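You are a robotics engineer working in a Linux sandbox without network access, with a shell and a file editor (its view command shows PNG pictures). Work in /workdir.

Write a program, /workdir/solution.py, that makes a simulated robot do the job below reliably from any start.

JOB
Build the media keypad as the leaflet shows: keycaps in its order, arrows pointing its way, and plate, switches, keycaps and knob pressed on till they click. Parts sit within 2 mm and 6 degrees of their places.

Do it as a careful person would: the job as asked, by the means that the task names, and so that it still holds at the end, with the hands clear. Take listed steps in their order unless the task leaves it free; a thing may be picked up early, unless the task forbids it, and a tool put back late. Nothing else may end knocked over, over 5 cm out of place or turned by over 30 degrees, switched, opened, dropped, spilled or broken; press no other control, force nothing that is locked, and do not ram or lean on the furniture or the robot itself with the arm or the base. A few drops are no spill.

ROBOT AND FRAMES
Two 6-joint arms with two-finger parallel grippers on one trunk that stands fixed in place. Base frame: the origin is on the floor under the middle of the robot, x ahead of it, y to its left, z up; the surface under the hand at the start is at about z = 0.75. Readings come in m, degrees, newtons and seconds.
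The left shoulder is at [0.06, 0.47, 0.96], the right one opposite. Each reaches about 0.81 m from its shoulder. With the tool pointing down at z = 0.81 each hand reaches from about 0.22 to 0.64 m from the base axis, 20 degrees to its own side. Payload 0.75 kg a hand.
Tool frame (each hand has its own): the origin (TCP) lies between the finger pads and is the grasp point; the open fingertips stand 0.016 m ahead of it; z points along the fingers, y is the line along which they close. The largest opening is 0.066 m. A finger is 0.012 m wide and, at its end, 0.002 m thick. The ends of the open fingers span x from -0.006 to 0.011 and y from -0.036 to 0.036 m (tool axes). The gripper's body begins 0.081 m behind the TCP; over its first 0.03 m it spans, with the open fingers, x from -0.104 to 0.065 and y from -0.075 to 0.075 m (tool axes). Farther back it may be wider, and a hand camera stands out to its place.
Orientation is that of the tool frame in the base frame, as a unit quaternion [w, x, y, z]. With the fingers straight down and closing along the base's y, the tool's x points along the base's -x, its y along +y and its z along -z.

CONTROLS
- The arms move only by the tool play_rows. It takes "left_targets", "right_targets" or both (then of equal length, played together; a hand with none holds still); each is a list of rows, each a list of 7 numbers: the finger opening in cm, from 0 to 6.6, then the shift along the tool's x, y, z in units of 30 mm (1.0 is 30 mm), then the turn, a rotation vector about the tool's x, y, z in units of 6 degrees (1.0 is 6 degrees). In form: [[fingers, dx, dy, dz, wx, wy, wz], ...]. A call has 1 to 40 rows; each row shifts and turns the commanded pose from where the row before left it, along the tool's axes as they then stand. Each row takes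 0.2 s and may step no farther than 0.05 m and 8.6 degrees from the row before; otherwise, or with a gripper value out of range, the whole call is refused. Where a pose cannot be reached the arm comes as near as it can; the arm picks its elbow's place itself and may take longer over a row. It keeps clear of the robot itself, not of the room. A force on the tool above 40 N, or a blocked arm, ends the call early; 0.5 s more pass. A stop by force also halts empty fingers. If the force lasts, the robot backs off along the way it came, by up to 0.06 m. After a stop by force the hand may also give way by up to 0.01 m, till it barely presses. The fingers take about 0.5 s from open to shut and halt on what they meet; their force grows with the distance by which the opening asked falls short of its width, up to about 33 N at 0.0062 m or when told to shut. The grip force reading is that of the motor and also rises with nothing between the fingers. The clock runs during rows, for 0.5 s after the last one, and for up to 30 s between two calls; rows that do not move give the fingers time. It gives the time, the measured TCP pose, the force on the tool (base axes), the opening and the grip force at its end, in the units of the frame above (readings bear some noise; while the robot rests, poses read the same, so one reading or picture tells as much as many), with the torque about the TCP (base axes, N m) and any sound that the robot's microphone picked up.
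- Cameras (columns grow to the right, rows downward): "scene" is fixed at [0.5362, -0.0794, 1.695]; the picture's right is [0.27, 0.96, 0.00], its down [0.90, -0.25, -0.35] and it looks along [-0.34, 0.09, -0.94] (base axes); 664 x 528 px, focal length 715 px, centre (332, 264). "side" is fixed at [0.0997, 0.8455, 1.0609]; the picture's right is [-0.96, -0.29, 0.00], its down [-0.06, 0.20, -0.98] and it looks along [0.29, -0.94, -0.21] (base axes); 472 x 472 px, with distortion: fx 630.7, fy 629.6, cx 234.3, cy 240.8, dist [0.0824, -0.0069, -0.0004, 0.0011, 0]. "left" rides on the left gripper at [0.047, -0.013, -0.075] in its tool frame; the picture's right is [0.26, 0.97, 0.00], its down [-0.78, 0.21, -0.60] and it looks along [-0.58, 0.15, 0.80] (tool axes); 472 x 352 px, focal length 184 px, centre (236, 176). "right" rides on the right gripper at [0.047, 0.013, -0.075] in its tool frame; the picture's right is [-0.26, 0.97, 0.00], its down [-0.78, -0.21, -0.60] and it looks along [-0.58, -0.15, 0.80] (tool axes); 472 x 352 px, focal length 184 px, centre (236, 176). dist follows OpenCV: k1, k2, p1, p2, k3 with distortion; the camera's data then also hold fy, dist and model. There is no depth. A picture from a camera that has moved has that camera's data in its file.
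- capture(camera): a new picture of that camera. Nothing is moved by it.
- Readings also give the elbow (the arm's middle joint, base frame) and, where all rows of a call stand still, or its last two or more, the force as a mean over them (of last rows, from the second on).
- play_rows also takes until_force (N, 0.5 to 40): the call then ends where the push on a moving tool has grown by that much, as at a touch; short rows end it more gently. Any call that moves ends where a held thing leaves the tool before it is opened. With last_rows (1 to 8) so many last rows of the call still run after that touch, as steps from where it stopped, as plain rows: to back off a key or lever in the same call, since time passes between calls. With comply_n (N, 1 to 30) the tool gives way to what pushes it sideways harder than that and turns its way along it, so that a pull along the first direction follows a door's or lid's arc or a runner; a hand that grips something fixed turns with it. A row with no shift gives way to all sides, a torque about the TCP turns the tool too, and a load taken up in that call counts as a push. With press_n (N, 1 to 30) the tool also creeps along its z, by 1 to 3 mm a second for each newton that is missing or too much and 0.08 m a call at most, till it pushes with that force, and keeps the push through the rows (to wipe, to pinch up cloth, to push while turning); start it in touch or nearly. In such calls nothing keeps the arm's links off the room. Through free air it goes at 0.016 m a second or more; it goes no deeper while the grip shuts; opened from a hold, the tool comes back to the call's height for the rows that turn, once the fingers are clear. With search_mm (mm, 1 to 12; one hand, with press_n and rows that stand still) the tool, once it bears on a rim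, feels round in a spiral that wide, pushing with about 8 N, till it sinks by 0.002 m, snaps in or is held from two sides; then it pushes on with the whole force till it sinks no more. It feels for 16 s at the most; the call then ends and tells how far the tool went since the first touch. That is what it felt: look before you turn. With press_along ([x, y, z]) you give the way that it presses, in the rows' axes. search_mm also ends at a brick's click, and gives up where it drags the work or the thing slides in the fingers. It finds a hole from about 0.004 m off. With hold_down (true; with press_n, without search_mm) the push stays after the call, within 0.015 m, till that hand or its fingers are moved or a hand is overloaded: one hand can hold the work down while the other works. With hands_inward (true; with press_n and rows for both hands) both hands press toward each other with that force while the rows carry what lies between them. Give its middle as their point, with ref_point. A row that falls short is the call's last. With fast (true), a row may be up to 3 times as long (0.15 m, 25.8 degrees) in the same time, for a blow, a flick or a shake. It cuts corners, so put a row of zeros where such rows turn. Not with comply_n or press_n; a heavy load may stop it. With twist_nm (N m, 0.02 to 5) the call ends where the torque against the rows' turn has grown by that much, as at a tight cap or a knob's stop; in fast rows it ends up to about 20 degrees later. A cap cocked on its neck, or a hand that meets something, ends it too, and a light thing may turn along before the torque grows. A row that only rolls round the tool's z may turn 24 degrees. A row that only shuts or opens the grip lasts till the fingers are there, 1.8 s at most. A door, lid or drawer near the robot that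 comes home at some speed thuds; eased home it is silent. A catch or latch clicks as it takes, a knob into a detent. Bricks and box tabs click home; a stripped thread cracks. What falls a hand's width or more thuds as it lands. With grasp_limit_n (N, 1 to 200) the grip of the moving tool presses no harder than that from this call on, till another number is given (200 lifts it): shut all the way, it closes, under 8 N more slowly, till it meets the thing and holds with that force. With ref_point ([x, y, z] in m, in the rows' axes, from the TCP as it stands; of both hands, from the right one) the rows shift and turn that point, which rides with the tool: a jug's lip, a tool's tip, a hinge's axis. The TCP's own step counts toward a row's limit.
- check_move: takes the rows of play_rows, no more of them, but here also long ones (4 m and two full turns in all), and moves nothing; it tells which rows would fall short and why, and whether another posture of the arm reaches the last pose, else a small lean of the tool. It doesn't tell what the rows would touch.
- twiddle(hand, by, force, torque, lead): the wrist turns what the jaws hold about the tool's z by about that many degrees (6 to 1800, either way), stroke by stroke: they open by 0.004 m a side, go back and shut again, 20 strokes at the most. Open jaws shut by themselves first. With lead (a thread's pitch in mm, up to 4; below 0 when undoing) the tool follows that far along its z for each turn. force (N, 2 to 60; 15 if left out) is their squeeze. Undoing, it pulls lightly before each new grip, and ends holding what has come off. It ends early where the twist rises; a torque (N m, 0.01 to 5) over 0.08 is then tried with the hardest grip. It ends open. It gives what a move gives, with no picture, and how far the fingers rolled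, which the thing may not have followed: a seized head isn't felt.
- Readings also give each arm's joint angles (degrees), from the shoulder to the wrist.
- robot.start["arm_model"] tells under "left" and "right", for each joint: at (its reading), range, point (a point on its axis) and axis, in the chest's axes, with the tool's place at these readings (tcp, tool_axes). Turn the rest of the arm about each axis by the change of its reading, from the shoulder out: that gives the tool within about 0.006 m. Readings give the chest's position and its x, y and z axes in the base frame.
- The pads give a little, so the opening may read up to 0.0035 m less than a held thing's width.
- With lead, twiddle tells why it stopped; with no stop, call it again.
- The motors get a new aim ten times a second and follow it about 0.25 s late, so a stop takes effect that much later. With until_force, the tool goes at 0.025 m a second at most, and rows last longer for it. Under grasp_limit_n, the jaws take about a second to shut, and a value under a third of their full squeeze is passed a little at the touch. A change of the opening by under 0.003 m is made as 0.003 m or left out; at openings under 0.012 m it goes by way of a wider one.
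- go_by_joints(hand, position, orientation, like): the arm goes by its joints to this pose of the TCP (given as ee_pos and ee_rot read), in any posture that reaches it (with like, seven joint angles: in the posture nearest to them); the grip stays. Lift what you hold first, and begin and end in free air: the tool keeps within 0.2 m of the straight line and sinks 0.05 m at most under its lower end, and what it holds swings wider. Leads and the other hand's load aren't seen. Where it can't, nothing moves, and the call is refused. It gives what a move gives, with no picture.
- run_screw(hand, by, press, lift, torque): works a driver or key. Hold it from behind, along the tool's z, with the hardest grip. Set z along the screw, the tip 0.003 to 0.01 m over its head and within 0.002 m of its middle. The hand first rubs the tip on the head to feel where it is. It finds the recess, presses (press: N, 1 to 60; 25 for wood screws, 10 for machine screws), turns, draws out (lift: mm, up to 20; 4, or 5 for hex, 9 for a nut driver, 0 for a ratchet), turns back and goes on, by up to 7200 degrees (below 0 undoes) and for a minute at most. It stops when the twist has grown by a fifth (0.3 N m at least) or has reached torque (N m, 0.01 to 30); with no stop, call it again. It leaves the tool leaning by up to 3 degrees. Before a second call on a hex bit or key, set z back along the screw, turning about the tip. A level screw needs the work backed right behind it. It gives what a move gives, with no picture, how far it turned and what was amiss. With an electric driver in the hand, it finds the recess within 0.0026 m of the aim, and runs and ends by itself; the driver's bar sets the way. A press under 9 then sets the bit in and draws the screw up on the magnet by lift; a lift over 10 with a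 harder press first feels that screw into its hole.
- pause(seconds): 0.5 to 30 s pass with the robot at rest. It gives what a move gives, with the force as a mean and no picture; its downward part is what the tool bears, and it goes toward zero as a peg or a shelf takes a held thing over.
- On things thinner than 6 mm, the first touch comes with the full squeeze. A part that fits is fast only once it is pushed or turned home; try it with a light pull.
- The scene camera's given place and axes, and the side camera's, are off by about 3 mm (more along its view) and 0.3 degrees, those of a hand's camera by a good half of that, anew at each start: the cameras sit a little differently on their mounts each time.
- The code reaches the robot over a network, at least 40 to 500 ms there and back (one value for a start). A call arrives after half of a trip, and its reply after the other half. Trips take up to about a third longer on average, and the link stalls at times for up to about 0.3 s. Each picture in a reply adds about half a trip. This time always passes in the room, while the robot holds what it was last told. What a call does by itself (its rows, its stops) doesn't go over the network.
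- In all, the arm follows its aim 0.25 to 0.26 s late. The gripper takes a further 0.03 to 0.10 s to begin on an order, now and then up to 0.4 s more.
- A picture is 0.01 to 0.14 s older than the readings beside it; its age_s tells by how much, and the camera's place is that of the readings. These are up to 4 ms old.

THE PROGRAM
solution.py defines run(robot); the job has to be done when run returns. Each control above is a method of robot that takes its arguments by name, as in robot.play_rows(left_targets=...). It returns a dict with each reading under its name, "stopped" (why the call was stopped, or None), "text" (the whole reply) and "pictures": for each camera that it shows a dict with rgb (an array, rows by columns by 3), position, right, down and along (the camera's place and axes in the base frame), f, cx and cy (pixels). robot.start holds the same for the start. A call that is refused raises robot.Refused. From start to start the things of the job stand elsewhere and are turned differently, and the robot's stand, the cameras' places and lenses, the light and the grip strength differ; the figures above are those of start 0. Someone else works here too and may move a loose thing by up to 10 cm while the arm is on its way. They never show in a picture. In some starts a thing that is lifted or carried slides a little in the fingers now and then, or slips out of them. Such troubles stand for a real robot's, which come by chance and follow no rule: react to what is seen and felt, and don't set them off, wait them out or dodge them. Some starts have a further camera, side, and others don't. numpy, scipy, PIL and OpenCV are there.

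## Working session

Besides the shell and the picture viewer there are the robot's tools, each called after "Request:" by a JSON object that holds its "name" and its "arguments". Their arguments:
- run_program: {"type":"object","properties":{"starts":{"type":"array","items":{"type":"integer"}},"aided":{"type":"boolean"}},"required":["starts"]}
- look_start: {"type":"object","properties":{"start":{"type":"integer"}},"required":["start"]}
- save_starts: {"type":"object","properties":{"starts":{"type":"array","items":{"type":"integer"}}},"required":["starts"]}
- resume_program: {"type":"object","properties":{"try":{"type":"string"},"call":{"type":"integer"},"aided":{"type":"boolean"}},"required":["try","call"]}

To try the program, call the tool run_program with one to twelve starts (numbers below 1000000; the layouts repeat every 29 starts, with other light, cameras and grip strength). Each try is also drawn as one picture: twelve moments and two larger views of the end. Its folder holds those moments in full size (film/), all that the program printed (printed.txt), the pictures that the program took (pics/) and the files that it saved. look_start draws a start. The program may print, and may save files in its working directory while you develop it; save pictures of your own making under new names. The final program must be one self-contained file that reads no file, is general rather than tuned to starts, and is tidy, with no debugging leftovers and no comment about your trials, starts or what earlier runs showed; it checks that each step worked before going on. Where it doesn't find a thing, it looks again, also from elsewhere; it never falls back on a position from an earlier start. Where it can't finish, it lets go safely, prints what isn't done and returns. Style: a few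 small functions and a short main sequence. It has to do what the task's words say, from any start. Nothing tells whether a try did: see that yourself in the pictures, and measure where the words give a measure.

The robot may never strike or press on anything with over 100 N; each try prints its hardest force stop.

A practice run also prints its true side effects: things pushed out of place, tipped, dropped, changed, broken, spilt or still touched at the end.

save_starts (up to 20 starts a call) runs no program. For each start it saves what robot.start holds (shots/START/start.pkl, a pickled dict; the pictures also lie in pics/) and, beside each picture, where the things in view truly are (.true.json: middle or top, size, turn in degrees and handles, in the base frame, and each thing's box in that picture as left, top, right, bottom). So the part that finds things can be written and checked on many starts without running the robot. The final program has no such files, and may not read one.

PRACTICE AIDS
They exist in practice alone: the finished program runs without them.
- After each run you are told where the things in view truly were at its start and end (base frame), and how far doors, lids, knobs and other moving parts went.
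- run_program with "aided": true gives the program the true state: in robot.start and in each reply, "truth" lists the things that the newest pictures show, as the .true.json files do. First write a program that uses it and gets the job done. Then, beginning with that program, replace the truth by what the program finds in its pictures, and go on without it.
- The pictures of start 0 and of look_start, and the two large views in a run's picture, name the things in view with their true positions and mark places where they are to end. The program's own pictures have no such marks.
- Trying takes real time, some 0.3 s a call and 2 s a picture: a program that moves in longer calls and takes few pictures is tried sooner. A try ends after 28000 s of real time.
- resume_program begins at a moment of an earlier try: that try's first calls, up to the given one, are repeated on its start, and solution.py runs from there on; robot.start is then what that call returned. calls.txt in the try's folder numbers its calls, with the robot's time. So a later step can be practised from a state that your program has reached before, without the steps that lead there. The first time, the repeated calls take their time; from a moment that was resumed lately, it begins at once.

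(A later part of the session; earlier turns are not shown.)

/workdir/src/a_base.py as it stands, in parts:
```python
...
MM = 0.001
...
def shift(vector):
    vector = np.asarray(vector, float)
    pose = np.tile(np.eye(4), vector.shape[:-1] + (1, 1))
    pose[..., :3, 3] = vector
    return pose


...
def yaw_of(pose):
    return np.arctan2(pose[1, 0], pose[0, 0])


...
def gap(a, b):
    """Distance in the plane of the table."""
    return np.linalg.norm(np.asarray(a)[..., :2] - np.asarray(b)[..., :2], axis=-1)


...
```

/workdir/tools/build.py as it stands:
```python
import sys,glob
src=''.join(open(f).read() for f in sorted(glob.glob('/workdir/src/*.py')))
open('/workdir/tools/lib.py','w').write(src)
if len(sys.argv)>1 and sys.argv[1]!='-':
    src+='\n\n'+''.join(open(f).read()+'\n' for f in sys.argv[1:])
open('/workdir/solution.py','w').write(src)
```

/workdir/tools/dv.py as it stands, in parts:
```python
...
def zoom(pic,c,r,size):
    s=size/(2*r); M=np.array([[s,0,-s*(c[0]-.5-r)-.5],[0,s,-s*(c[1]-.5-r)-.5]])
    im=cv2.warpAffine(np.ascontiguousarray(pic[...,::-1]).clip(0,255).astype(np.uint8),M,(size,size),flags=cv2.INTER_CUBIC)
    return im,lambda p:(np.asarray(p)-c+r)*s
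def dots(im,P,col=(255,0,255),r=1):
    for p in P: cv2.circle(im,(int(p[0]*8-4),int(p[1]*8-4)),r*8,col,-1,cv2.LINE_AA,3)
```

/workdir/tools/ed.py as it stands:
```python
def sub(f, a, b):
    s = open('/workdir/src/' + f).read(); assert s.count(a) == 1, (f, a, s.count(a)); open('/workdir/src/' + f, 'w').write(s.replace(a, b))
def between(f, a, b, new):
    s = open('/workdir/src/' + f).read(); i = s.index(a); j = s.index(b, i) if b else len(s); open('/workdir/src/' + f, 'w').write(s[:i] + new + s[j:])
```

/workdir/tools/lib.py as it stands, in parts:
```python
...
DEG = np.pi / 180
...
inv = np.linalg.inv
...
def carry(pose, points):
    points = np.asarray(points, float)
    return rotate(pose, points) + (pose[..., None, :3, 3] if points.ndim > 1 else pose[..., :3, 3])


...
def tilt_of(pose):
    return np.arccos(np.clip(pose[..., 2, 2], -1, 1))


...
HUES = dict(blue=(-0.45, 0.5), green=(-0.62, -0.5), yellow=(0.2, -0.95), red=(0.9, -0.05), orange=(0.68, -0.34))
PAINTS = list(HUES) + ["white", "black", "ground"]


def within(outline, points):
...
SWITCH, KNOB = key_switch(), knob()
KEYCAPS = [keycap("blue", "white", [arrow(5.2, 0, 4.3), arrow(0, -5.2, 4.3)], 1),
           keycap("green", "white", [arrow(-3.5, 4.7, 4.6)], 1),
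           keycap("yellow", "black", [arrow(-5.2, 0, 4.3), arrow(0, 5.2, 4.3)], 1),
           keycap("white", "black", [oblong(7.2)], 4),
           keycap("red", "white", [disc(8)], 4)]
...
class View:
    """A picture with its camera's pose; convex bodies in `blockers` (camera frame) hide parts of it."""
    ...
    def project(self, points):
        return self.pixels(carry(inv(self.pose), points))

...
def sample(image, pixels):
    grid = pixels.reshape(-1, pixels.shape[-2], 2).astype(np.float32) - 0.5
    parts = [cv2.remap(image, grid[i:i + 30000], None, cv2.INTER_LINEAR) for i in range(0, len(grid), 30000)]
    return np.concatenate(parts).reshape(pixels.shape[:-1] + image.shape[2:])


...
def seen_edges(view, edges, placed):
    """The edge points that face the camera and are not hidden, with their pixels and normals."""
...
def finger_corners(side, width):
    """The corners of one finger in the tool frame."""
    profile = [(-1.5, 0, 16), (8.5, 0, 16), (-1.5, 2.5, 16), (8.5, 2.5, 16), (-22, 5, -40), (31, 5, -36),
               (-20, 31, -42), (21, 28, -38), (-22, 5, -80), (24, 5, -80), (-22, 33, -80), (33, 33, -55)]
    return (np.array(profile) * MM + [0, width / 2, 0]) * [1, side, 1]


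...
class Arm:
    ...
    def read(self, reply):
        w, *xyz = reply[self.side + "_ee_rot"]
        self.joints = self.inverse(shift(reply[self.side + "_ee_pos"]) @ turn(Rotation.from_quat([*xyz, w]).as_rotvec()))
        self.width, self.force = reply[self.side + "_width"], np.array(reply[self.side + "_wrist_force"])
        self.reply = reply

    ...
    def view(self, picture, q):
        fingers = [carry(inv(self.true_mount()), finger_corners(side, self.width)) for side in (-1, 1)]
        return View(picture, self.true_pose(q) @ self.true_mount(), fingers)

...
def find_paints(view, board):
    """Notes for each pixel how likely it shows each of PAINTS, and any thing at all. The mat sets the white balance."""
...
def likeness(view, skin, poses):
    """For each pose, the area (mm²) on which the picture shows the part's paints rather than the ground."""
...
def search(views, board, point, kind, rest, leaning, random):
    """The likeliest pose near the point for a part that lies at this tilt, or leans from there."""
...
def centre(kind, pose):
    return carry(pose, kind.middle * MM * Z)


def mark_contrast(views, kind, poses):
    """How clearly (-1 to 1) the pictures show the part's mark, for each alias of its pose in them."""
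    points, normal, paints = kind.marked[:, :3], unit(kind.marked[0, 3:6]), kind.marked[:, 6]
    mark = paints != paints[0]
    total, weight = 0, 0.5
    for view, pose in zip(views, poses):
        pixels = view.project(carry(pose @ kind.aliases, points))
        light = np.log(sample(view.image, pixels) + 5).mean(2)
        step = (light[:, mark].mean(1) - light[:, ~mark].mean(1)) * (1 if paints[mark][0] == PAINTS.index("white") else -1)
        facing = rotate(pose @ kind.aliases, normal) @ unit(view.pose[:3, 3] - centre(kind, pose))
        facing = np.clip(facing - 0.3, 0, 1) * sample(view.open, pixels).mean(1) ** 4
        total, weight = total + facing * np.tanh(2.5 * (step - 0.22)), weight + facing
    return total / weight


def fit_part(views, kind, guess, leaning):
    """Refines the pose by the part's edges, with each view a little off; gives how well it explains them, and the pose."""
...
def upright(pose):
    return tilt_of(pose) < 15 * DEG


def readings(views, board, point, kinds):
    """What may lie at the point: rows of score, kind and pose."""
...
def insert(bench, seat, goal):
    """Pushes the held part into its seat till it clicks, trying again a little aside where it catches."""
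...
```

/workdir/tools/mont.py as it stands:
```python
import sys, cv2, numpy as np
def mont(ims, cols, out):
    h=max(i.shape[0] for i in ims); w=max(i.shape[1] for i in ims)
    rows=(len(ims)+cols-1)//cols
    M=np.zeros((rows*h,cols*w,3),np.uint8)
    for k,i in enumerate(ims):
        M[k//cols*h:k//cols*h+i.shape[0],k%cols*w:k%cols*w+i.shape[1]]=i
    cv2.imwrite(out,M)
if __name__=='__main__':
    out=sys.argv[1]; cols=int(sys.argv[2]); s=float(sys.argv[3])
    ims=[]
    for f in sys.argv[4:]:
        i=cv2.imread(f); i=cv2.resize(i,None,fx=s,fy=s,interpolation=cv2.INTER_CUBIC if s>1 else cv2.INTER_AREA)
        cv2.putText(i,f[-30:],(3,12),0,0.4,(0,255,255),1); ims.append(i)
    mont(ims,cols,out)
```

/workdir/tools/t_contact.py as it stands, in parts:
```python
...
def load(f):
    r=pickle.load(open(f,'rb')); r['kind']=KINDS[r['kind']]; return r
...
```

View /workdir/tmp/a.png

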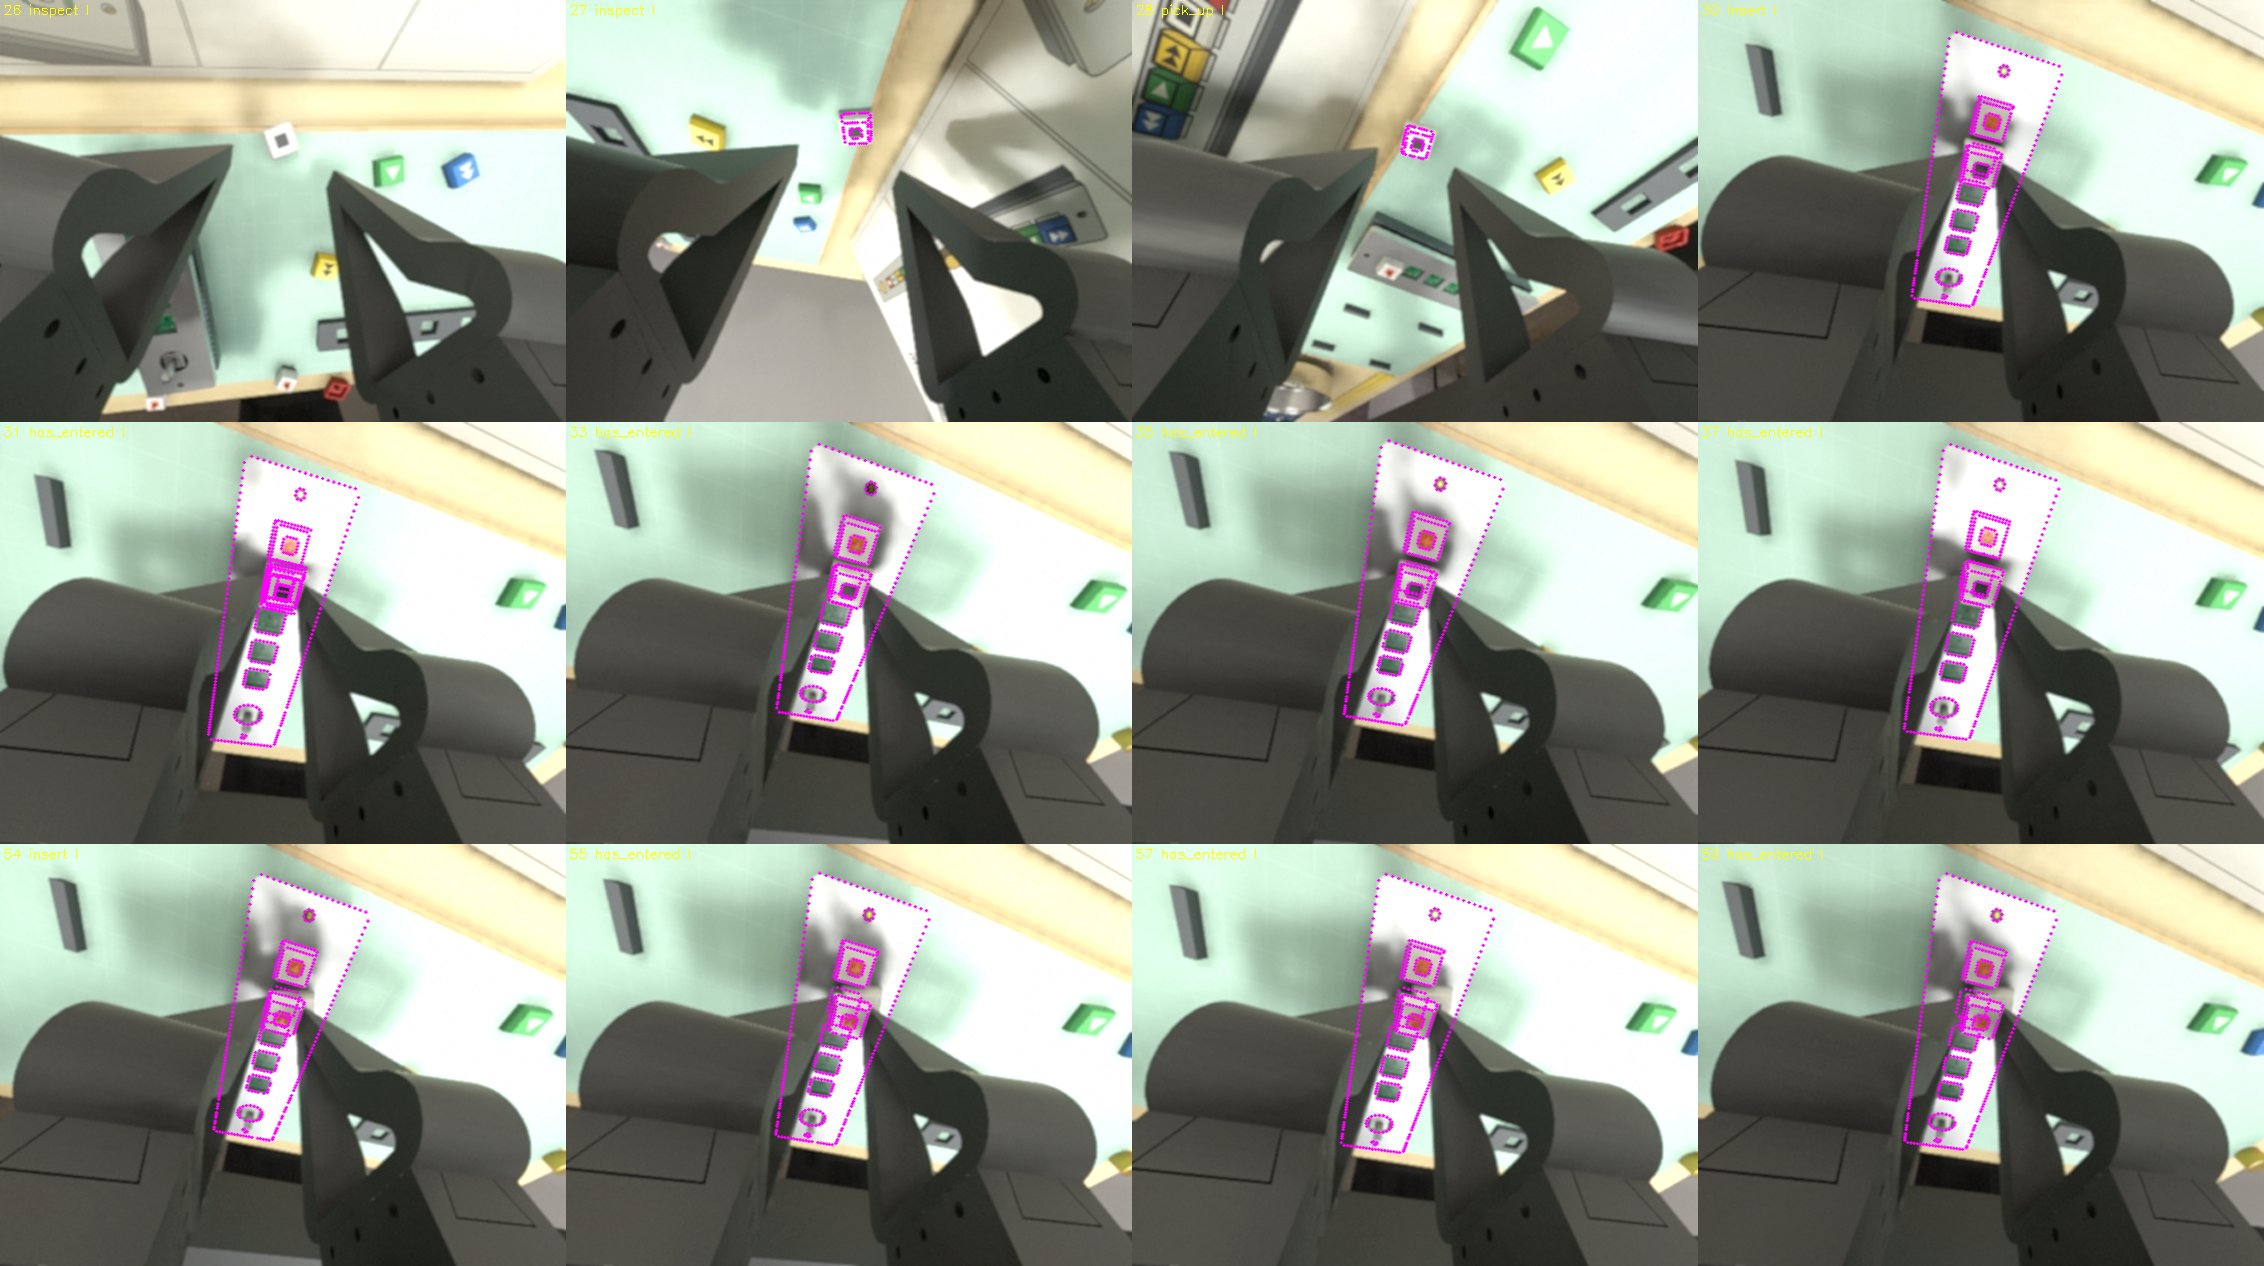

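```bash
cd /workdir; sed -n 120,140p runs/067_start348/out.txt | cut -c1-200; grep -n "fit_small #253" -A22 runs/067_start348/out.txt | cut -c1-200; cd tools; cat > t_widths.py <<'E'
import glob,re,collections,numpy as np
W=collections.defaultdict(list)
for f in sorted(glob.glob('/workdir/runs/0[4-6]*_start*/out.txt')):
    L=open(f).read().split('\n'); cur=None
    for l in L:
        m=re.search(r'> pick_up .*(left|right) Thing\((\w+)( keycap)? .* T(\d+)\)',l)
        if m: cur=(m.group(2) if not m.group(3) else 'cap', int(m.group(4))<15)
        m=re.match(r'\s*width ([\d.]+)',l)
        if m and cur: W[cur].append((float(m.group(1))*1000,f[14:26])); cur=None
for k,v in sorted(W.items()):
    a=np.array([x for x,_ in v]); print(k,len(a),np.percentile(a,[0,1,5,25,50,75,95,99,100]).round(1))
    print('   ',sorted(v)[-6:])
E
python3 t_widths.py
```

```text
  < set_down Thing(switch [295.  19. 769.])
  > inspect #202 t288  Thing(switch [295.  19. 769.])
   pic20 switch 0.53 T0 | switch 0.53 T0 | switch 0.37 T1 | switch 0.37 T0 | switch 0.37 T0
  < Thing(switch [294.  20. 768.] T0) True
  > choose_grasp #212 t303  Thing(switch [294.  20. 768.] T0) 6
  < choose_grasp left [-3.5 0.0 23.8 -180.0 0.0 0.0] 0.236
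  > pick_up #212 t303  left Thing(switch [294.  20. 768.] T0)
   reach_for pic21 q0.38 [-0.2 0.3 0.0 -0.1 -0.1 0.6]
   settle 3 [0.6 -0.3 -0.0 -0.2 0.2 0.1]
   slide [1.3 1.1 -2.3 -0.4 0.3 0.1] F [-2.9  8.3  2.5]
   width 0.0146
   measure_held pic22 q0.39 [-0.0 0.1 0.1 0.3 0.3 0.9]
  > insert #224 t321 
   measure_held pic23 q0.42 [1.0 0.2 0.9 0.3 -2.2 -0.1]
   look_at_seat pic23 q0.44 [-0.4 0.2 1.2 0.1 -0.6 -0.5]
   seen [-1.77  0.32 12.67] hold 5.0
   > lower #228 t325 left 5
    settle 2 [0.4 0.5 -0.5 -0.2 0.1 0.1]
    slide [0.4 0.1 -1.3 -0.2 0.1 -0.0] F [ 0.7 -1.   4.4]
    slide [-0.6 0.4 -2.6 -0.1 0.1 0.1] F [1.1 0.8 6.5]
   < lower 1.610
163: > fit_small #253 t358  switch -35.050
164-  > inspect #253 t358  Thing(None [440.  17. 767.])
165-   pic27 switch 0.63 T0 | switch 0.62 T0 | white  0.51 T179 | white  0.49 T179 | switch 0.49 T14
166-  < Thing(switch [439.  19. 768.] T0) True
167-  > choose_grasp #259 t366  Thing(switch [439.  19. 768.] T0) 0
168-  < choose_grasp left [-3.5 0.0 23.8 -180.0 0.0 0.0] 6.837
169-  > pick_up #259 t366  left Thing(switch [439.  19. 768.] T0)
170-   reach_for pic28 q0.25 [-0.7 -0.1 0.0 0.1 0.1 0.9]
171-   settle 7 [0.6 0.2 -0.0 -0.3 -0.0 0.1]
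172-   slide [1.4 -0.0 -1.2 -0.0 0.1 0.0] F [ 1.1 -0.6  3.1]
173-   width 0.0162
174-   measure_held pic29 q0.43 [1.1 0.5 0.9 0.1 5.2 -0.1]
175-  > insert #275 t393 
176-   measure_held pic30 q0.35 [-0.6 0.2 0.8 0.5 3.7 1.3]
177-   look_at_seat pic30 q0.45 [0.3 0.5 -0.9 0.0 0.9 0.4]
178-   seen [-0.76 -0.75 12.6 ] hold 5.1
179-   > lower #279 t403 left 5
180-    settle 2 [0.4 0.2 -1.9 -0.0 0.1 -0.2]
181-    slide [1.0 -0.8 -4.5 0.3 0.0 -0.2] F [-6.   6.7 11.1]
182-    slide [2.7 0.8 -8.2 -0.0 0.2 -0.1] F [-2.5  4.  13.2]
183-   < lower 7.555
184-   > has_entered #283 t410  0.000
185-    measure_held pic31 q0.29 [0.6 0.0 0.0 0.0 -2.1 -0.2]
('cap', False) 171 [ 0.   0.  16.9 17.  17.1 17.2 17.3 17.3 17.4]
    [(17.3, '060_start307'), (17.3, '060_start310'), (17.3, '063_start227'), (17.3, '067_start350'), (17.4, '044_start18/'), (17.4, '058_start25/')]
('cap', True) 504 [ 0.  16.2 16.8 16.9 17.  17.  17.2 17.2 17.3]
    [(17.2, '067_start344'), (17.2, '067_start344'), (17.2, '067_start344'), (17.2, '067_start344'), (17.2, '067_start344'), (17.3, '058_start66/')]
('knob', False) 35 [19.3 19.3 19.4 19.4 19.5 20.5 20.8 20.9 20.9]
    [(20.8, '051_start62/'), (20.8, '058_start25/'), (20.8, '058_start25/'), (20.8, '067_start350'), (20.9, '041_start4/o'), (20.9, '062_start302')]
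('knob', True) 105 [19.3 19.4 19.5 19.6 20.5 20.7 20.9 21.  21.1]
    [(20.9, '063_start28/'), (20.9, '067_start340'), (20.9, '067_start348'), (20.9, '067_start351'), (21.0, '063_start332'), (21.1, '063_start338')]
('switch', False) 143 [14.3 14.3 14.3 14.4 14.4 14.5 14.5 14.6 14.6]
    [(14.5, '067_start350'), (14.5, '067_start350'), (14.5, '067_start350'), (14.6, '051_start25/'), (14.6, '058_start25/'), (14.6, '060_start310')]
('switch', True) 624 [ 0.   0.5 13.2 13.9 14.4 14.4 14.5 14.6 45.8]
    [(14.6, '063_start338'), (14.6, '063_start338'), (14.6, '063_start338'), (14.6, '067_start348'), (16.2, '067_start348'), (45.8, '051_start227')]
```

```bash
cd /workdir/tools; cat dv.py t_miss.py; ls; cat ../exp/trace.py | head -90
```

```text
from lib import *
import pickle,types,sys,time
from mont import mont
np.set_printoptions(precision=2,suppress=True,linewidth=170)
def arms(log):
    A={}
    for h in ('left','right'):
        A[h]=Arm(types.SimpleNamespace(start=log['start']),h); A[h].error=log['err'][h]
    return A
def bgr(v): return np.ascontiguousarray(v.image[...,::-1].clip(0,255).astype(np.uint8))
def zoom(pic,c,r,size):
    s=size/(2*r); M=np.array([[s,0,-s*(c[0]-.5-r)-.5],[0,s,-s*(c[1]-.5-r)-.5]])
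    im=cv2.warpAffine(np.ascontiguousarray(pic[...,::-1]).clip(0,255).astype(np.uint8),M,(size,size),flags=cv2.INTER_CUBIC)
    return im,lambda p:(np.asarray(p)-c+r)*s
def dots(im,P,col=(255,0,255),r=1):
    for p in P: cv2.circle(im,(int(p[0]*8-4),int(p[1]*8-4)),r*8,col,-1,cv2.LINE_AA,3)
from dv import *
# run checkpoint picture
d='/workdir/runs/'+sys.argv[1]
S=pickle.load(open(d+'/ck%s.pkl'%sys.argv[2],'rb')); P=pickle.load(open(d+'/pics.pkl','rb'))
b=Bench.__new__(Bench); b.board,b.leaflet=S['board'],S['leaflet']; parts=b.circuit,b.plate,b.keypad=[Big(**x) for x in S['parts']]; b.big=[p for p in parts if p.name in S['big']]
ims=[]
for i in map(int,sys.argv[3:]):
    b.loose=[]; v=View(P[i][1],P[i][2]); b.note_loose(v,steepest=70*DEG)
    print(i,P[i][0])
    for t in b.loose: print((t.point/MM).round(), t.paints.round(2), [round(resemblance(k,t.paints),2) for k in KINDS])
    tr=[t for t in P[i][5] if 'knob' in t['name']][0]; c=v.project(np.array(tr['centre'])); print(PAINTS, paints_at(v,np.array(tr['centre'])+np.mgrid[-4:5:2,-4:5:2,0:1].reshape(3,-1).T*MM))
    ims+=[zoom(v.image,c,50,400)[0], zoom(np.dstack([v.cover*255]*3),c,50,400)[0]]
mont(ims,4,'/workdir/tmp/a.png')
__pycache__
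build.py
cam.py
crop.py
dev1.py
dev2.py
dev3.py
ds.py
dv.py
ed.py
edge.py
ins.py
kin.py
last.sh
lib.py
mont.py
pics.py
sc.py
scenes.py
t_acc.py
t_alias.py
t_awk.py
t_bias.py
t_big.py
t_body.py
t_cal.py
t_cap.py
t_ck.py
t_close.py
t_col.py
t_contact.py
t_drop.py
t_fail.py
t_fb.py
t_fb2.py
t_fb3.py
t_fb4.py
t_fb5.py
t_fing.py
t_geo.py
t_geo2.py
t_grav.py
t_held.py
t_hold.py
t_ins.py
t_ins2.py
t_ins3.py
t_jumps.py
t_land.py
t_lat.py
t_loc.py
t_low.py
t_miss.py
t_mv.py
t_mv2.py
t_mv3.py
t_mv4.py
t_mv5.py
t_noclick.py
t_noise.py
t_one.py
t_others.py
t_over.py
t_over2.py
t_park.py
t_pcb.py
t_ph.py
t_plan.py
t_push.py
t_rank.py
t_rec.py
t_res.py
t_seq.py
t_set.py
t_set2.py
t_sh.py
t_st.py
t_st2.py
t_stand.py
t_sur.py
t_sur2.py
t_sym.py
t_tab.py
t_tau.py
t_track.py
t_try.py
t_try2.py
t_widths.py
t_x.py
t_yaw.py
truth.py
import pickle, sys, time, traceback, functools
np.set_printoptions(precision=2, suppress=True, linewidth=200)
OUT = open('out.txt', 'w', buffering=1); DEPTH = [0]; PICS = []; MOVES = []; STATE = dict(troubles=0, cap=2600, most=9, tag='')
class Enough(Exception): pass
def say(*a): print(' ' * DEPTH[0], *a, file=OUT)
def fmt(T): return '[%s]' % ' '.join('%.1f' % v for v in np.r_[T[:3, 3] / MM, rotation_vector(T) / DEG])
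def brief(v):
    if isinstance(v, (Kind, Big)): return v.name
    if isinstance(v, Arm): return v.side
    if isinstance(v, Thing): return 'Thing(%s %s%s)' % (v.kind and v.kind.name, (v.point / MM).round(), '' if v.pose is None else ' T%d' % (tilt_of(v.pose) / DEG))
    if isinstance(v, np.ndarray): return fmt(v) if v.shape == (4, 4) else str(v.round(1)) if v.shape == (3,) else str(v.shape)
    if isinstance(v, float): return '%.3f' % v
    if isinstance(v, tuple): return ' '.join(map(brief, v))
    return '' if isinstance(v, (Bench, View, Relief, list)) else str(v)
class Spy:
    def __init__(s, robot): s.r = robot; s.n = 0; s.t = 0; s.truth = None; s.start = robot.start; s.Refused = robot.Refused
    def __getattr__(s, name):
        def call(**k):
            if s.n > STATE['cap'] or STATE['troubles'] > STATE['most']: raise Enough('enough')
            try: r = getattr(s.r, name)(**k)
            except s.Refused as e: s.n += 1; say('!! refused', name, str(e)[:150]); raise
            s.n += 1; s.t = r.get('time', s.t)
            if name == 'capture':
                s.truth = r.get('truth'); s.pic = r['pictures'][k['camera']]
                if k['camera'] == 'scene': PICS.append(('scene', s.pic, camera_pose(s.pic), None, None, s.truth, [], 'scene'))
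            odd = [l for l in r['text'].split('\n') if 'heard' in l or 'short' in l]
            if odd or r.get('stopped'): say('!!', s.n, odd, r.get('stopped'), r.get('left_wrist_force'))
            return r
        return call
def traced(name, owner=None):
    f = getattr(owner, name) if owner else globals()[name]
    @functools.wraps(f)
    def g(*a, **k):
        say('>', name, '#%d t%.0f' % (SPY.n, SPY.t), brief(tuple(x for x in a if not isinstance(x, np.ndarray)))); DEPTH[0] += 1; STATE['tag'] = name
        if name in CHECKPOINTS: checkpoint(a[0])
        try: r = f(*a, **k)
        except Trouble as e:
            if not hasattr(e, 'said'): say('TROUBLE', e); print('#%d' % SPY.n, e); e.said = 1; STATE['troubles'] += 1
            raise
        finally: DEPTH[0] -= 1
        if r is not None: say('<', name, brief(r))
        elif name == 'inspect': say('<', brief(a[1]), a[1] in a[0].loose)
        elif name == 'survey': say('<', ' '.join(str((t.point[:2] / MM).round()) + PAINTS[np.argmax(t.paints[:-1])][:3] for t in a[0].loose))
        return r
    setattr(owner, name, g) if owner else globals().__setitem__(name, g)
CHECKPOINTS = ('fit_small', 'fit_plate', 'fit_circuit_board')
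def checkpoint(b):
    idx = lambda k: KINDS.index(k) if k else None
    pickle.dump(dict(arms=[{k: v for k, v in vars(a).items() if k not in ('robot', 'part')} for a in b.arms], board=b.board, leaflet=b.leaflet,
        parts=[vars(p) for p in (b.circuit, b.plate, b.keypad)], big=[p.name for p in b.big], loose=[(t.point, t.paints, idx(t.kind), t.pose) for t in b.loose]), open('ck%d.pkl' % SPY.n, 'wb'))
def restore(robot, name):
    S = pickle.load(open('/workdir/runs/' + name, 'rb')); b = Bench.__new__(Bench); b.robot = robot
    b.arms = b.left, b.right = Arm.__new__(Arm), Arm.__new__(Arm)
    for a, d in zip(b.arms, S['arms']): a.shunned = []; vars(a).update(d); a.robot = robot; a.part = None; a.read(robot.start)
    b.board, b.leaflet = S['board'], S['leaflet']; parts = b.circuit, b.plate, b.keypad = [Big(**{k: v for k, v in d.items() if k != "littered"}) for d in S["parts"]]; b.big = [p for p in parts if p.name in S['big']]
    b.wary, b.tips = False, 0; b.loose = [Thing(p, q, None if k is None else KINDS[k], T) for p, q, k, T in S['loose']]
    return b
for n in '''inspect look_over_table pick_up set_down choose_grasp choose_any_grasp move_into_the_open make_room measure_big find_big lay_down move_big put_on_pins
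 back_on_stands press_on has_entered lower fit_circuit_board fit_plate insert fit_small calibrate recover free_hands put_right tip_off take_big choose_big_grasp'''.split():
    if n in globals(): traced(n)
traced('survey', Bench); traced('get_ready', Bench)
locate_ = locate
def locate(view, edges, guess, spread, frame=None):
    pose, q = locate_(view, edges, guess, spread, frame); who = sys._getframe(1).f_code.co_name
    say(who, 'pic%d q%.2f' % (len(PICS) - 1, q), fmt(inv(guess) @ pose)); PICS[-1][6].append((edges, guess, pose))
    return pose, q
readings_ = readings
def readings(views, *a):
    r = readings_(views, *a); s = sorted(r, key=lambda x: -x[0]); say('pic%d' % (len(PICS) - 1), ' | '.join('%s %.2f T%d' % (k.name[:6], s, tilt_of(p) / DEG) for s, k, p in s[:5]))
    if r: PICS[-1][6].append((s[0][1].edges, s[0][2], s[0][2]))
    return r
look_ = Arm.look
def look(a):
    v = look_(a); PICS.append((STATE.get('tag'), SPY.pic, v.pose, a.pose, a.width, SPY.truth, [], a.side)); return v
Arm.look = look
slide_ = Arm.slide
def slide(a, goal, step=15 * MM):
    slide_(a, goal, step)
    if step < 4 * MM: say('slide', fmt(inv(goal) @ a.pose), 'F', a.force)
Arm.slide = slide
settle_ = Arm.settle
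def settle(a, goal, *r):
    n = SPY.n; settle_(a, goal, *r); say('settle', SPY.n - n, fmt(inv(goal) @ a.pose))
Arm.settle = settle
push_ = Arm.push
def push(a, rest, force, rows=4):
    push_(a, rest, force, rows); say('push', force, fmt(inv(a.true_pose(rest)) @ a.pose), 'F', a.force)
Arm.push = push
grip_ = Arm.set_grip
def set_grip(a, width, **k):
```

```bash
cd /workdir/tools; python3 build.py ../exp/trace.py; cat > mk_insp.py <<'E'
# collects the inspections of runs into tmp/insp.pkl
from dv import *
import glob,re
S=[]
for d in sorted(glob.glob('/workdir/runs/06[0-9]_start*')):
    try: P=pickle.load(open(d+'/pics.pkl','rb')); ck=pickle.load(open(sorted(glob.glob(d+'/ck*.pkl'))[0],'rb'))
    except Exception: continue
    L=open(d+'/out.txt').read().split('\n')
    for n,l in enumerate(L):
        m=re.search(r'> inspect .*Thing\((.*?) ?\[(.*?)\]',l)
        if not m: continue
        m2=re.match(r'\s*pic(\d+) (.*)',L[n+1])
        if not m2: continue
        i=int(m2.group(1)); point=np.array([float(x) for x in m.group(2).split()])*MM
        if P[i-1][0]!='inspect': continue
        tr=[t for t in P[i][5] if any(k in t['name'] for k in ('keycap','key switch','knob'))]
        if not tr: continue
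        t=min(tr,key=lambda t:gap(t['centre'],point))
        if gap(t['centre'],point)>12*MM: continue
        S.append(dict(run=d[14:],i=i,point=point,known=m.group(1),truth=t,board=ck['board'],said=m2.group(2),views=[(p[1],p[2],p[3],p[4]) for p in P[i-1:i+1]]))
print(len(S)); 
keep=[s for s in S if s['known']=='None' and ('switch' in s['said'] or 'white' in s['said'])]
print(len(keep), sum('switch' in s['truth']['name'] for s in keep))
pickle.dump(keep,open('/workdir/tmp/insp.pkl','wb'))
for s in keep:
    if 'switch' not in s['truth']['name'] and 'switch' in s['said']: print(s['run'],s['i'],s['truth'].get('tilt'),s['said'])
print()
for s in keep:
    if 'switch' in s['truth']['name'] and 'white' in s['said']: print(s['run'],s['i'],s['truth'].get('tilt'),s['said'])
E
timeout 560 python3 mk_insp.py | cut -c1-150
```

```text
1000
344 254
060_start302 13 0 white  0.96 T0 | white  0.96 T0 | white  0.86 T1 | switch 0.79 T0 | switch 0.79 T0
060_start302 58 0 white  0.90 T1 | white  0.82 T0 | white  0.82 T0 | white  0.79 T1 | switch 0.72 T0
060_start302 69 0 white  1.10 T0 | white  1.10 T0 | white  0.90 T1 | white  0.87 T1 | switch 0.73 T0
060_start302 262 0 white  0.98 T0 | white  0.98 T0 | white  0.80 T1 | switch 0.65 T0 | switch 0.63 T0
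060_start307 11 0 white  1.01 T0 | white  0.88 T0 | white  0.85 T1 | switch 0.80 T0 | switch 0.80 T0
060_start308 90 107 white  0.46 T179 | white  0.45 T179 | white  0.36 T100 | white  0.35 T99 | switch 0.32 T0
060_start314 11 0 white  0.98 T0 | white  0.93 T0 | white  0.93 T0 | white  0.84 T0 | switch 0.81 T0
060_start314 122 0 white  1.17 T0 | white  0.97 T0 | white  0.96 T0 | white  0.91 T0 | switch 0.83 T0
060_start317 21 0 white  1.09 T0 | white  1.09 T0 | white  0.88 T0 | white  0.87 T1 | switch 0.72 T0
060_start318 11 0 white  1.13 T0 | white  1.13 T0 | white  0.91 T1 | switch 0.88 T0 | switch 0.87 T0
062_start302 13 0 white  0.94 T0 | white  0.77 T0 | white  0.77 T0 | switch 0.75 T0 | switch 0.75 T0
062_start302 38 0 white  1.11 T0 | white  1.11 T0 | white  0.94 T0 | white  0.92 T0 | switch 0.72 T0
062_start309 64 0 white  0.96 T0 | white  0.96 T0 | switch 0.61 T0 | switch 0.61 T0 | switch 0.53 T8
062_start327 11 0 white  0.90 T0 | white  0.89 T0 | switch 0.79 T0 | switch 0.79 T0 | white  0.70 T10
063_start227 45 0 white  1.10 T0 | white  0.89 T1 | white  0.88 T0 | switch 0.77 T0 | switch 0.72 T0
063_start227 93 0 white  1.06 T0 | white  0.85 T1 | white  0.84 T0 | switch 0.72 T0 | switch 0.72 T0
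063_start24 11 0 white  0.93 T0 | white  0.93 T0 | white  0.75 T1 | switch 0.65 T0 | switch 0.64 T0
063_start24 33 0 white  0.92 T0 | white  0.92 T0 | white  0.73 T1 | switch 0.62 T0 | switch 0.62 T0
063_start24 52 0 white  0.70 T0 | white  0.70 T1 | white  0.70 T0 | white  0.69 T1 | switch 0.62 T0
063_start24 110 0 white  0.73 T0 | white  0.73 T0 | switch 0.63 T0 | switch 0.63 T0 | white  0.55 T2
063_start24 125 0 white  0.77 T0 | white  0.76 T0 | white  0.75 T0 | switch 0.64 T0 | switch 0.64 T0
063_start24 142 0 white  0.74 T0 | white  0.74 T0 | white  0.73 T1 | switch 0.62 T0 | switch 0.62 T0
063_start24 272 0 white  0.77 T0 | white  0.77 T0 | white  0.72 T2 | white  0.72 T2 | switch 0.64 T0
063_start28 11 0 white  0.99 T0 | white  0.99 T0 | white  0.86 T1 | white  0.82 T4 | switch 0.81 T0
063_start331 26 0 white  0.91 T1 | white  0.87 T1 | switch 0.82 T0 | switch 0.82 T0 | white  0.74 T0
063_start336 11 0 white  0.87 T0 | white  0.87 T0 | switch 0.77 T0 | switch 0.77 T0 | white  0.71 T0
067_start345 25 180 white  0.81 T179 | white  0.81 T179 | white  0.64 T174 | switch 0.48 T0 | switch 0.48 T0
067_start346 21 0 white  1.01 T0 | white  1.00 T0 | switch 0.73 T0 | switch 0.72 T0 | white  0.60 T10
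067_start348 27 0 switch 0.63 T0 | switch 0.62 T0 | white  0.51 T179 | white  0.49 T179 | switch 0.49 T14
067_start348 252 0 white  0.84 T0 | white  0.84 T0 | switch 0.66 T0 | switch 0.65 T0 | white  0.65 T2

060_start301 11 73 switch 0.59 T72 | switch 0.59 T72 | switch 0.42 T71 | white  0.33 T100 | white  0.32 T100
063_start24 13 73 switch 0.57 T72 | switch 0.56 T72 | switch 0.37 T89 | white  0.33 T100 | switch 0.32 T62
067_start341 47 104 switch 0.38 T102 | switch 0.29 T103 | white  0.27 T100 | white  0.27 T100 | yellow 0.19 T179
067_start349 11 146 switch 0.49 T0 | switch 0.49 T0 | white  0.49 T0 | switch 0.49 T146 | switch 0.49 T146
067_start349 27 104 switch 0.62 T102 | switch 0.62 T102 | switch 0.47 T100 | switch 0.38 T73 | white  0.36 T100
067_start351 24 146 switch 0.50 T145 | switch 0.49 T145 | switch 0.35 T141 | switch 0.33 T156 | white  0.32 T0
```

```bash
cd /workdir/tools; cp lib.py /workdir/tmp/lib_old.py; python3 - <<'E'
from ed import *
sub('h_parts.py','''        light = np.log(sample(view.image, pixels) + 5).mean(2)
        step = (light[:, mark].mean(1) - light[:, ~mark].mean(1)) * (1 if paints[mark][0] == PAINTS.index("white") else -1)
''','''        inked = np.log(sample(view.image, pixels) + 5) @ INKS[PAINTS[int(paints[mark][0])]]
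        step = inked[:, mark].mean(1) - inked[:, ~mark].mean(1)
''')
sub('b_shapes.py','''PAINTS = list(HUES) + ["white", "black", "ground"]
''','''PAINTS = list(HUES) + ["white", "black", "ground"]
INKS = dict(white=(0.33, 0.33, 0.33), black=(-1, 0, 0), orange=(1, 0, -1))      # how a mark stands out in log red, green, blue
''')
E
python3 build.py ../exp/trace.py; cat > t_insp.py <<'E'
import sys,pickle,importlib,numpy as np
sys.path.insert(0,'/workdir/tmp')
L=importlib.import_module(sys.argv[1]); globals().update({k:v for k,v in vars(L).items() if not k.startswith('__')})
S=pickle.load(open('/workdir/tmp/insp.pkl','rb')); out=[]
n=0
for s in S:
    sw='switch' in s['truth']['name']; 
    if sw:
        n+=1
        if (s['truth'].get('tilt') or 0)<15 and n%4: continue
    elif 'white' not in s['said'][:6] and 'switch' not in s['said'][:6]: continue
    views=[]
    for pic,C,T,w in s['views']:
        v=View(pic,C,[carry(inv(C)@T,finger_corners(side,w)) for side in (-1,1)]); find_paints(v,s['board']); views.append(v)
    r=readings(views,s['board'],s['point'],[SWITCH,KEYCAPS[3]])
    true=SWITCH if sw else KEYCAPS[3]; tilt=s['truth'].get('tilt') or 0
    good=max([a for a,k,p in r if k is true and abs(tilt_of(p)/DEG-tilt)<20],default=0); bad=max([a for a,k,p in r if k is not true],default=0); same=max([a for a,k,p in r if k is true and abs(tilt_of(p)/DEG-tilt)>=20],default=0)
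    out.append((s['run'],s['i'],sw,tilt,good,bad,same))
pickle.dump(out,open('/workdir/tmp/res_%s.pkl'%sys.argv[1],'wb'))
E
(timeout 570 python3 t_insp.py lib_old & timeout 570 python3 t_insp.py lib; wait); cat > t_insp2.py <<'E'
import pickle,numpy as np
A,B=[pickle.load(open('/workdir/tmp/res_%s.pkl'%n,'rb')) for n in ('lib_old','lib')]
for sw in (True,False):
  for up in (True,False):
    for R in (A,B):
        a=np.array([r[4:] for r in R if r[2]==sw and (r[3]<15)==up])
        print('switch' if sw else 'white','up' if up else 'not',len(a),'good',np.percentile(a[:,0],[0,5,50]).round(2),'kind margin',np.percentile(a[:,0]-a[:,1],[0,5,25,50]).round(2),'pose margin',np.percentile(a[:,0]-a[:,2],[0,5,25,50]).round(2))
for a,b in zip(A,B):
    if min(a[4]-max(a[5:]),b[4]-max(b[5:]))<0.08: print(a[:4],np.round(a[4:],2),np.round(b[4:],2))
E
python3 t_insp2.py
```

```text
switch up 57 good [0.53 0.58 0.81] kind margin [0.24 0.33 0.42 0.49] pose margin [0.31 0.39 0.47 0.53]
switch up 57 good [0.57 0.63 0.84] kind margin [0.3  0.41 0.5  0.55] pose margin [0.3  0.4  0.48 0.56]
switch not 33 good [0.35 0.43 0.58] kind margin [0.03 0.09 0.2  0.25] pose margin [0.05 0.08 0.15 0.25]
switch not 33 good [0.35 0.43 0.58] kind margin [0.02 0.09 0.19 0.25] pose margin [0.06 0.1  0.16 0.24]
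white up 82 good [0.43 0.84 1.07] kind margin [-0.19  0.11  0.25  0.34] pose margin [-0.07  0.31  0.4   0.49]
white up 82 good [0.43 0.84 1.07] kind margin [-0.01  0.3   0.45  0.54] pose margin [-0.07  0.31  0.4   0.49]
white not 8 good [0.42 0.49 0.86] kind margin [0.04 0.09 0.29 0.34] pose margin [-0.08 -0.02  0.21  0.29]
white not 8 good [0.42 0.49 0.86] kind margin [0.03 0.08 0.27 0.33] pose margin [-0.08 -0.02  0.21  0.29]
('060_start308', 90, False, 107) [0.42 0.38 0.5 ] [0.42 0.39 0.5 ]
('060_start310', 11, True, 73) [0.35 0.28 0.21] [0.35 0.28 0.22]
('060_start325', 15, True, 104) [0.57 0.31 0.51] [0.57 0.31 0.51]
('067_start348', 27, False, 0) [0.43 0.63 0.5 ] [0.43 0.45 0.5 ]
('067_start349', 11, True, 146) [0.57 0.54 0.52] [0.57 0.55 0.4 ]
```

```bash
cd /workdir/tools; cat > t_insp3.py <<'E'
from dv import *
S=pickle.load(open('/workdir/tmp/insp.pkl','rb'))
s=[s for s in S if s['run']==sys.argv[1] and s['i']==int(sys.argv[2])][0]
views=[]
for pic,C,T,w in s['views']:
    v=View(pic,C,[carry(inv(C)@T,finger_corners(side,w)) for side in (-1,1)]); find_paints(v,s['board']); views.append(v)
r=sorted(readings(views,s['board'],s['point'],[SWITCH,KEYCAPS[3]]),key=lambda x:-x[0])
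print(s['truth'],s['point'])
for a,k,p in r[:14]: print(k.name,round(a,2),(centre(k,p)/MM).round(1),round(yaw_of(p)/DEG),round(tilt_of(p)/DEG),[round(likeness(v,k.skin,p[None])[0]) for v in views],mark_contrast(views,k,[p,p]))
best=[x for x in r if x[1] is KEYCAPS[3] and upright(x[2])][0]
ims=[]
for v in views:
    c=v.project(s['point']); im,f=zoom(v.image,c,35,450); ims.append(im.copy()); dots(im,f(seen_edges(v,best[1].edges,inv(v.pose)@best[2])[1])); ims.append(im)
    ims.append(zoom(v.shares[...,[5,7,6]]*255,c,35,450)[0])
mont(ims,3,'/workdir/tmp/a.png')
E
python3 t_insp3.py 067_start348 27
```

```text
{'name': 'keycap', 'centre': [0.436, 0.017, 0.765], 'size': [0.018, 0.018, 0.009], 'yaw': 20.0, 'tilt': 0, 'foot_top_z': [0.761, 0.77]} [0.44 0.02 0.77]
white keycap 0.5 [440.1  17.7 765.6] -71 180 [244, 181] [0.]
white keycap 0.5 [440.1  17.7 765.5] -71 180 [246, 181] [0.]
switch 0.45 [439.2  19.  768.1] -70 0 [216, 173] [-0.31]
switch 0.45 [439.2  18.9 768.1] -70 0 [216, 173] [-0.31]
white keycap 0.43 [440.2  14.5 765.6] -71 0 [154, 171] [-0.11]
white keycap 0.43 [440.2  14.5 765.6] -71 0 [153, 171] [-0.11]
white keycap 0.4 [439.7  18.1 769.4] 109 99 [191, 179] [0.]
white keycap 0.4 [439.5  18.1 769.5] 113 99 [191, 184] [0.]
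white keycap 0.38 [439.4  16.3 767.7] -72 13 [195, 186] [-0.11]
white keycap 0.36 [439.6  16.5 767.9] -74 12 [203, 183] [-0.05]
white keycap 0.34 [438.7  19.6 768.7] -72 156 [252, 198] [0.]
white keycap 0.33 [439.3  18.8 768.5] -68 156 [258, 208] [0.]
white keycap 0.33 [439.6  18.9 768.6] -159 156 [262, 203] [0.]
white keycap 0.33 [439.3  17.1 768.7] -72 19 [218, 193] [-0.1]
```

View /workdir/tmp/a.png

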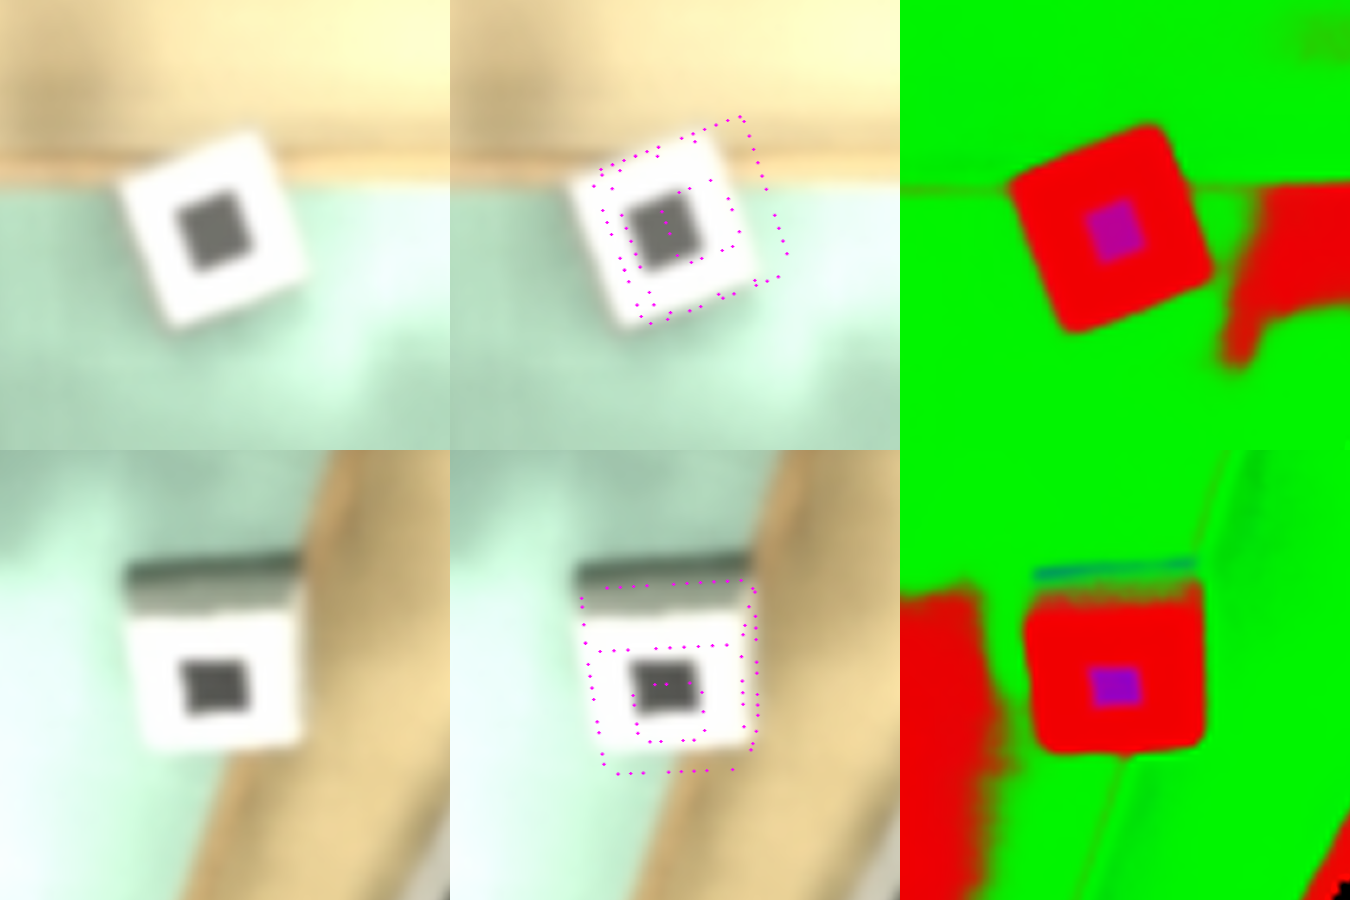

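```bash
cd /workdir/tools; cat > t_insp4.py <<'E'
from dv import *
S=pickle.load(open('/workdir/tmp/insp.pkl','rb'))
s=[s for s in S if s['run']==sys.argv[1] and s['i']==int(sys.argv[2])][0]
views=[]
for pic,C,T,w in s['views']:
    v=View(pic,C,[carry(inv(C)@T,finger_corners(side,w)) for side in (-1,1)]); find_paints(v,s['board']); views.append(v)
k=KEYCAPS[3]; rnd=np.random.default_rng(0); ims=[]
for n in range(3):
    g=search(views,s['board'],s['point'],k,0,False,rnd); a,p=fit_part(views,k,g,False)
    print((centre(k,g)/MM).round(1),round(yaw_of(g)/DEG),[round(likeness(v,k.skin,g[None])[0]) for v in views],'->',round(a,2),(centre(k,p)/MM).round(1))
for v in views:
    c=v.project(s['point']); im,f=zoom(v.image,c,35,450); dots(im,f(seen_edges(v,k.edges,inv(v.pose)@g)[1])); ims.append(im)
for dy in (-2,-1,0,1,2,3,4):
    h=shift(dy*MM*Y)@g; a,p=fit_part(views,k,h,False); print(dy,[round(likeness(v,k.skin,h[None])[0]) for v in views],round(a,2),(centre(k,p)/MM).round(1))
mont(ims,3,'/workdir/tmp/a.png')
E
python3 t_insp4.py 067_start348 27
```

```text
[439.8  14.9 765.5] -72 [163, 189] -> 0.43 [440.2  14.5 765.5]
[439.7  14.7 765.5] -72 [156, 192] -> 0.43 [440.2  14.5 765.5]
[439.7  14.9 765.5] -72 [164, 188] -> 0.43 [440.2  14.5 765.5]
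-2 [90, 163] 0.3 [440.5  12.6 765.5]
-1 [126, 179] 0.43 [440.2  14.5 765.5]
0 [164, 188] 0.43 [440.2  14.5 765.5]
1 [203, 187] 0.81 [439.1  18.  765.5]
2 [241, 175] 0.8 [439.   17.9 765.5]
3 [266, 148] 0.81 [439.   17.9 765.5]
4 [245, 109] 0.8 [439.   18.  765.5]
```

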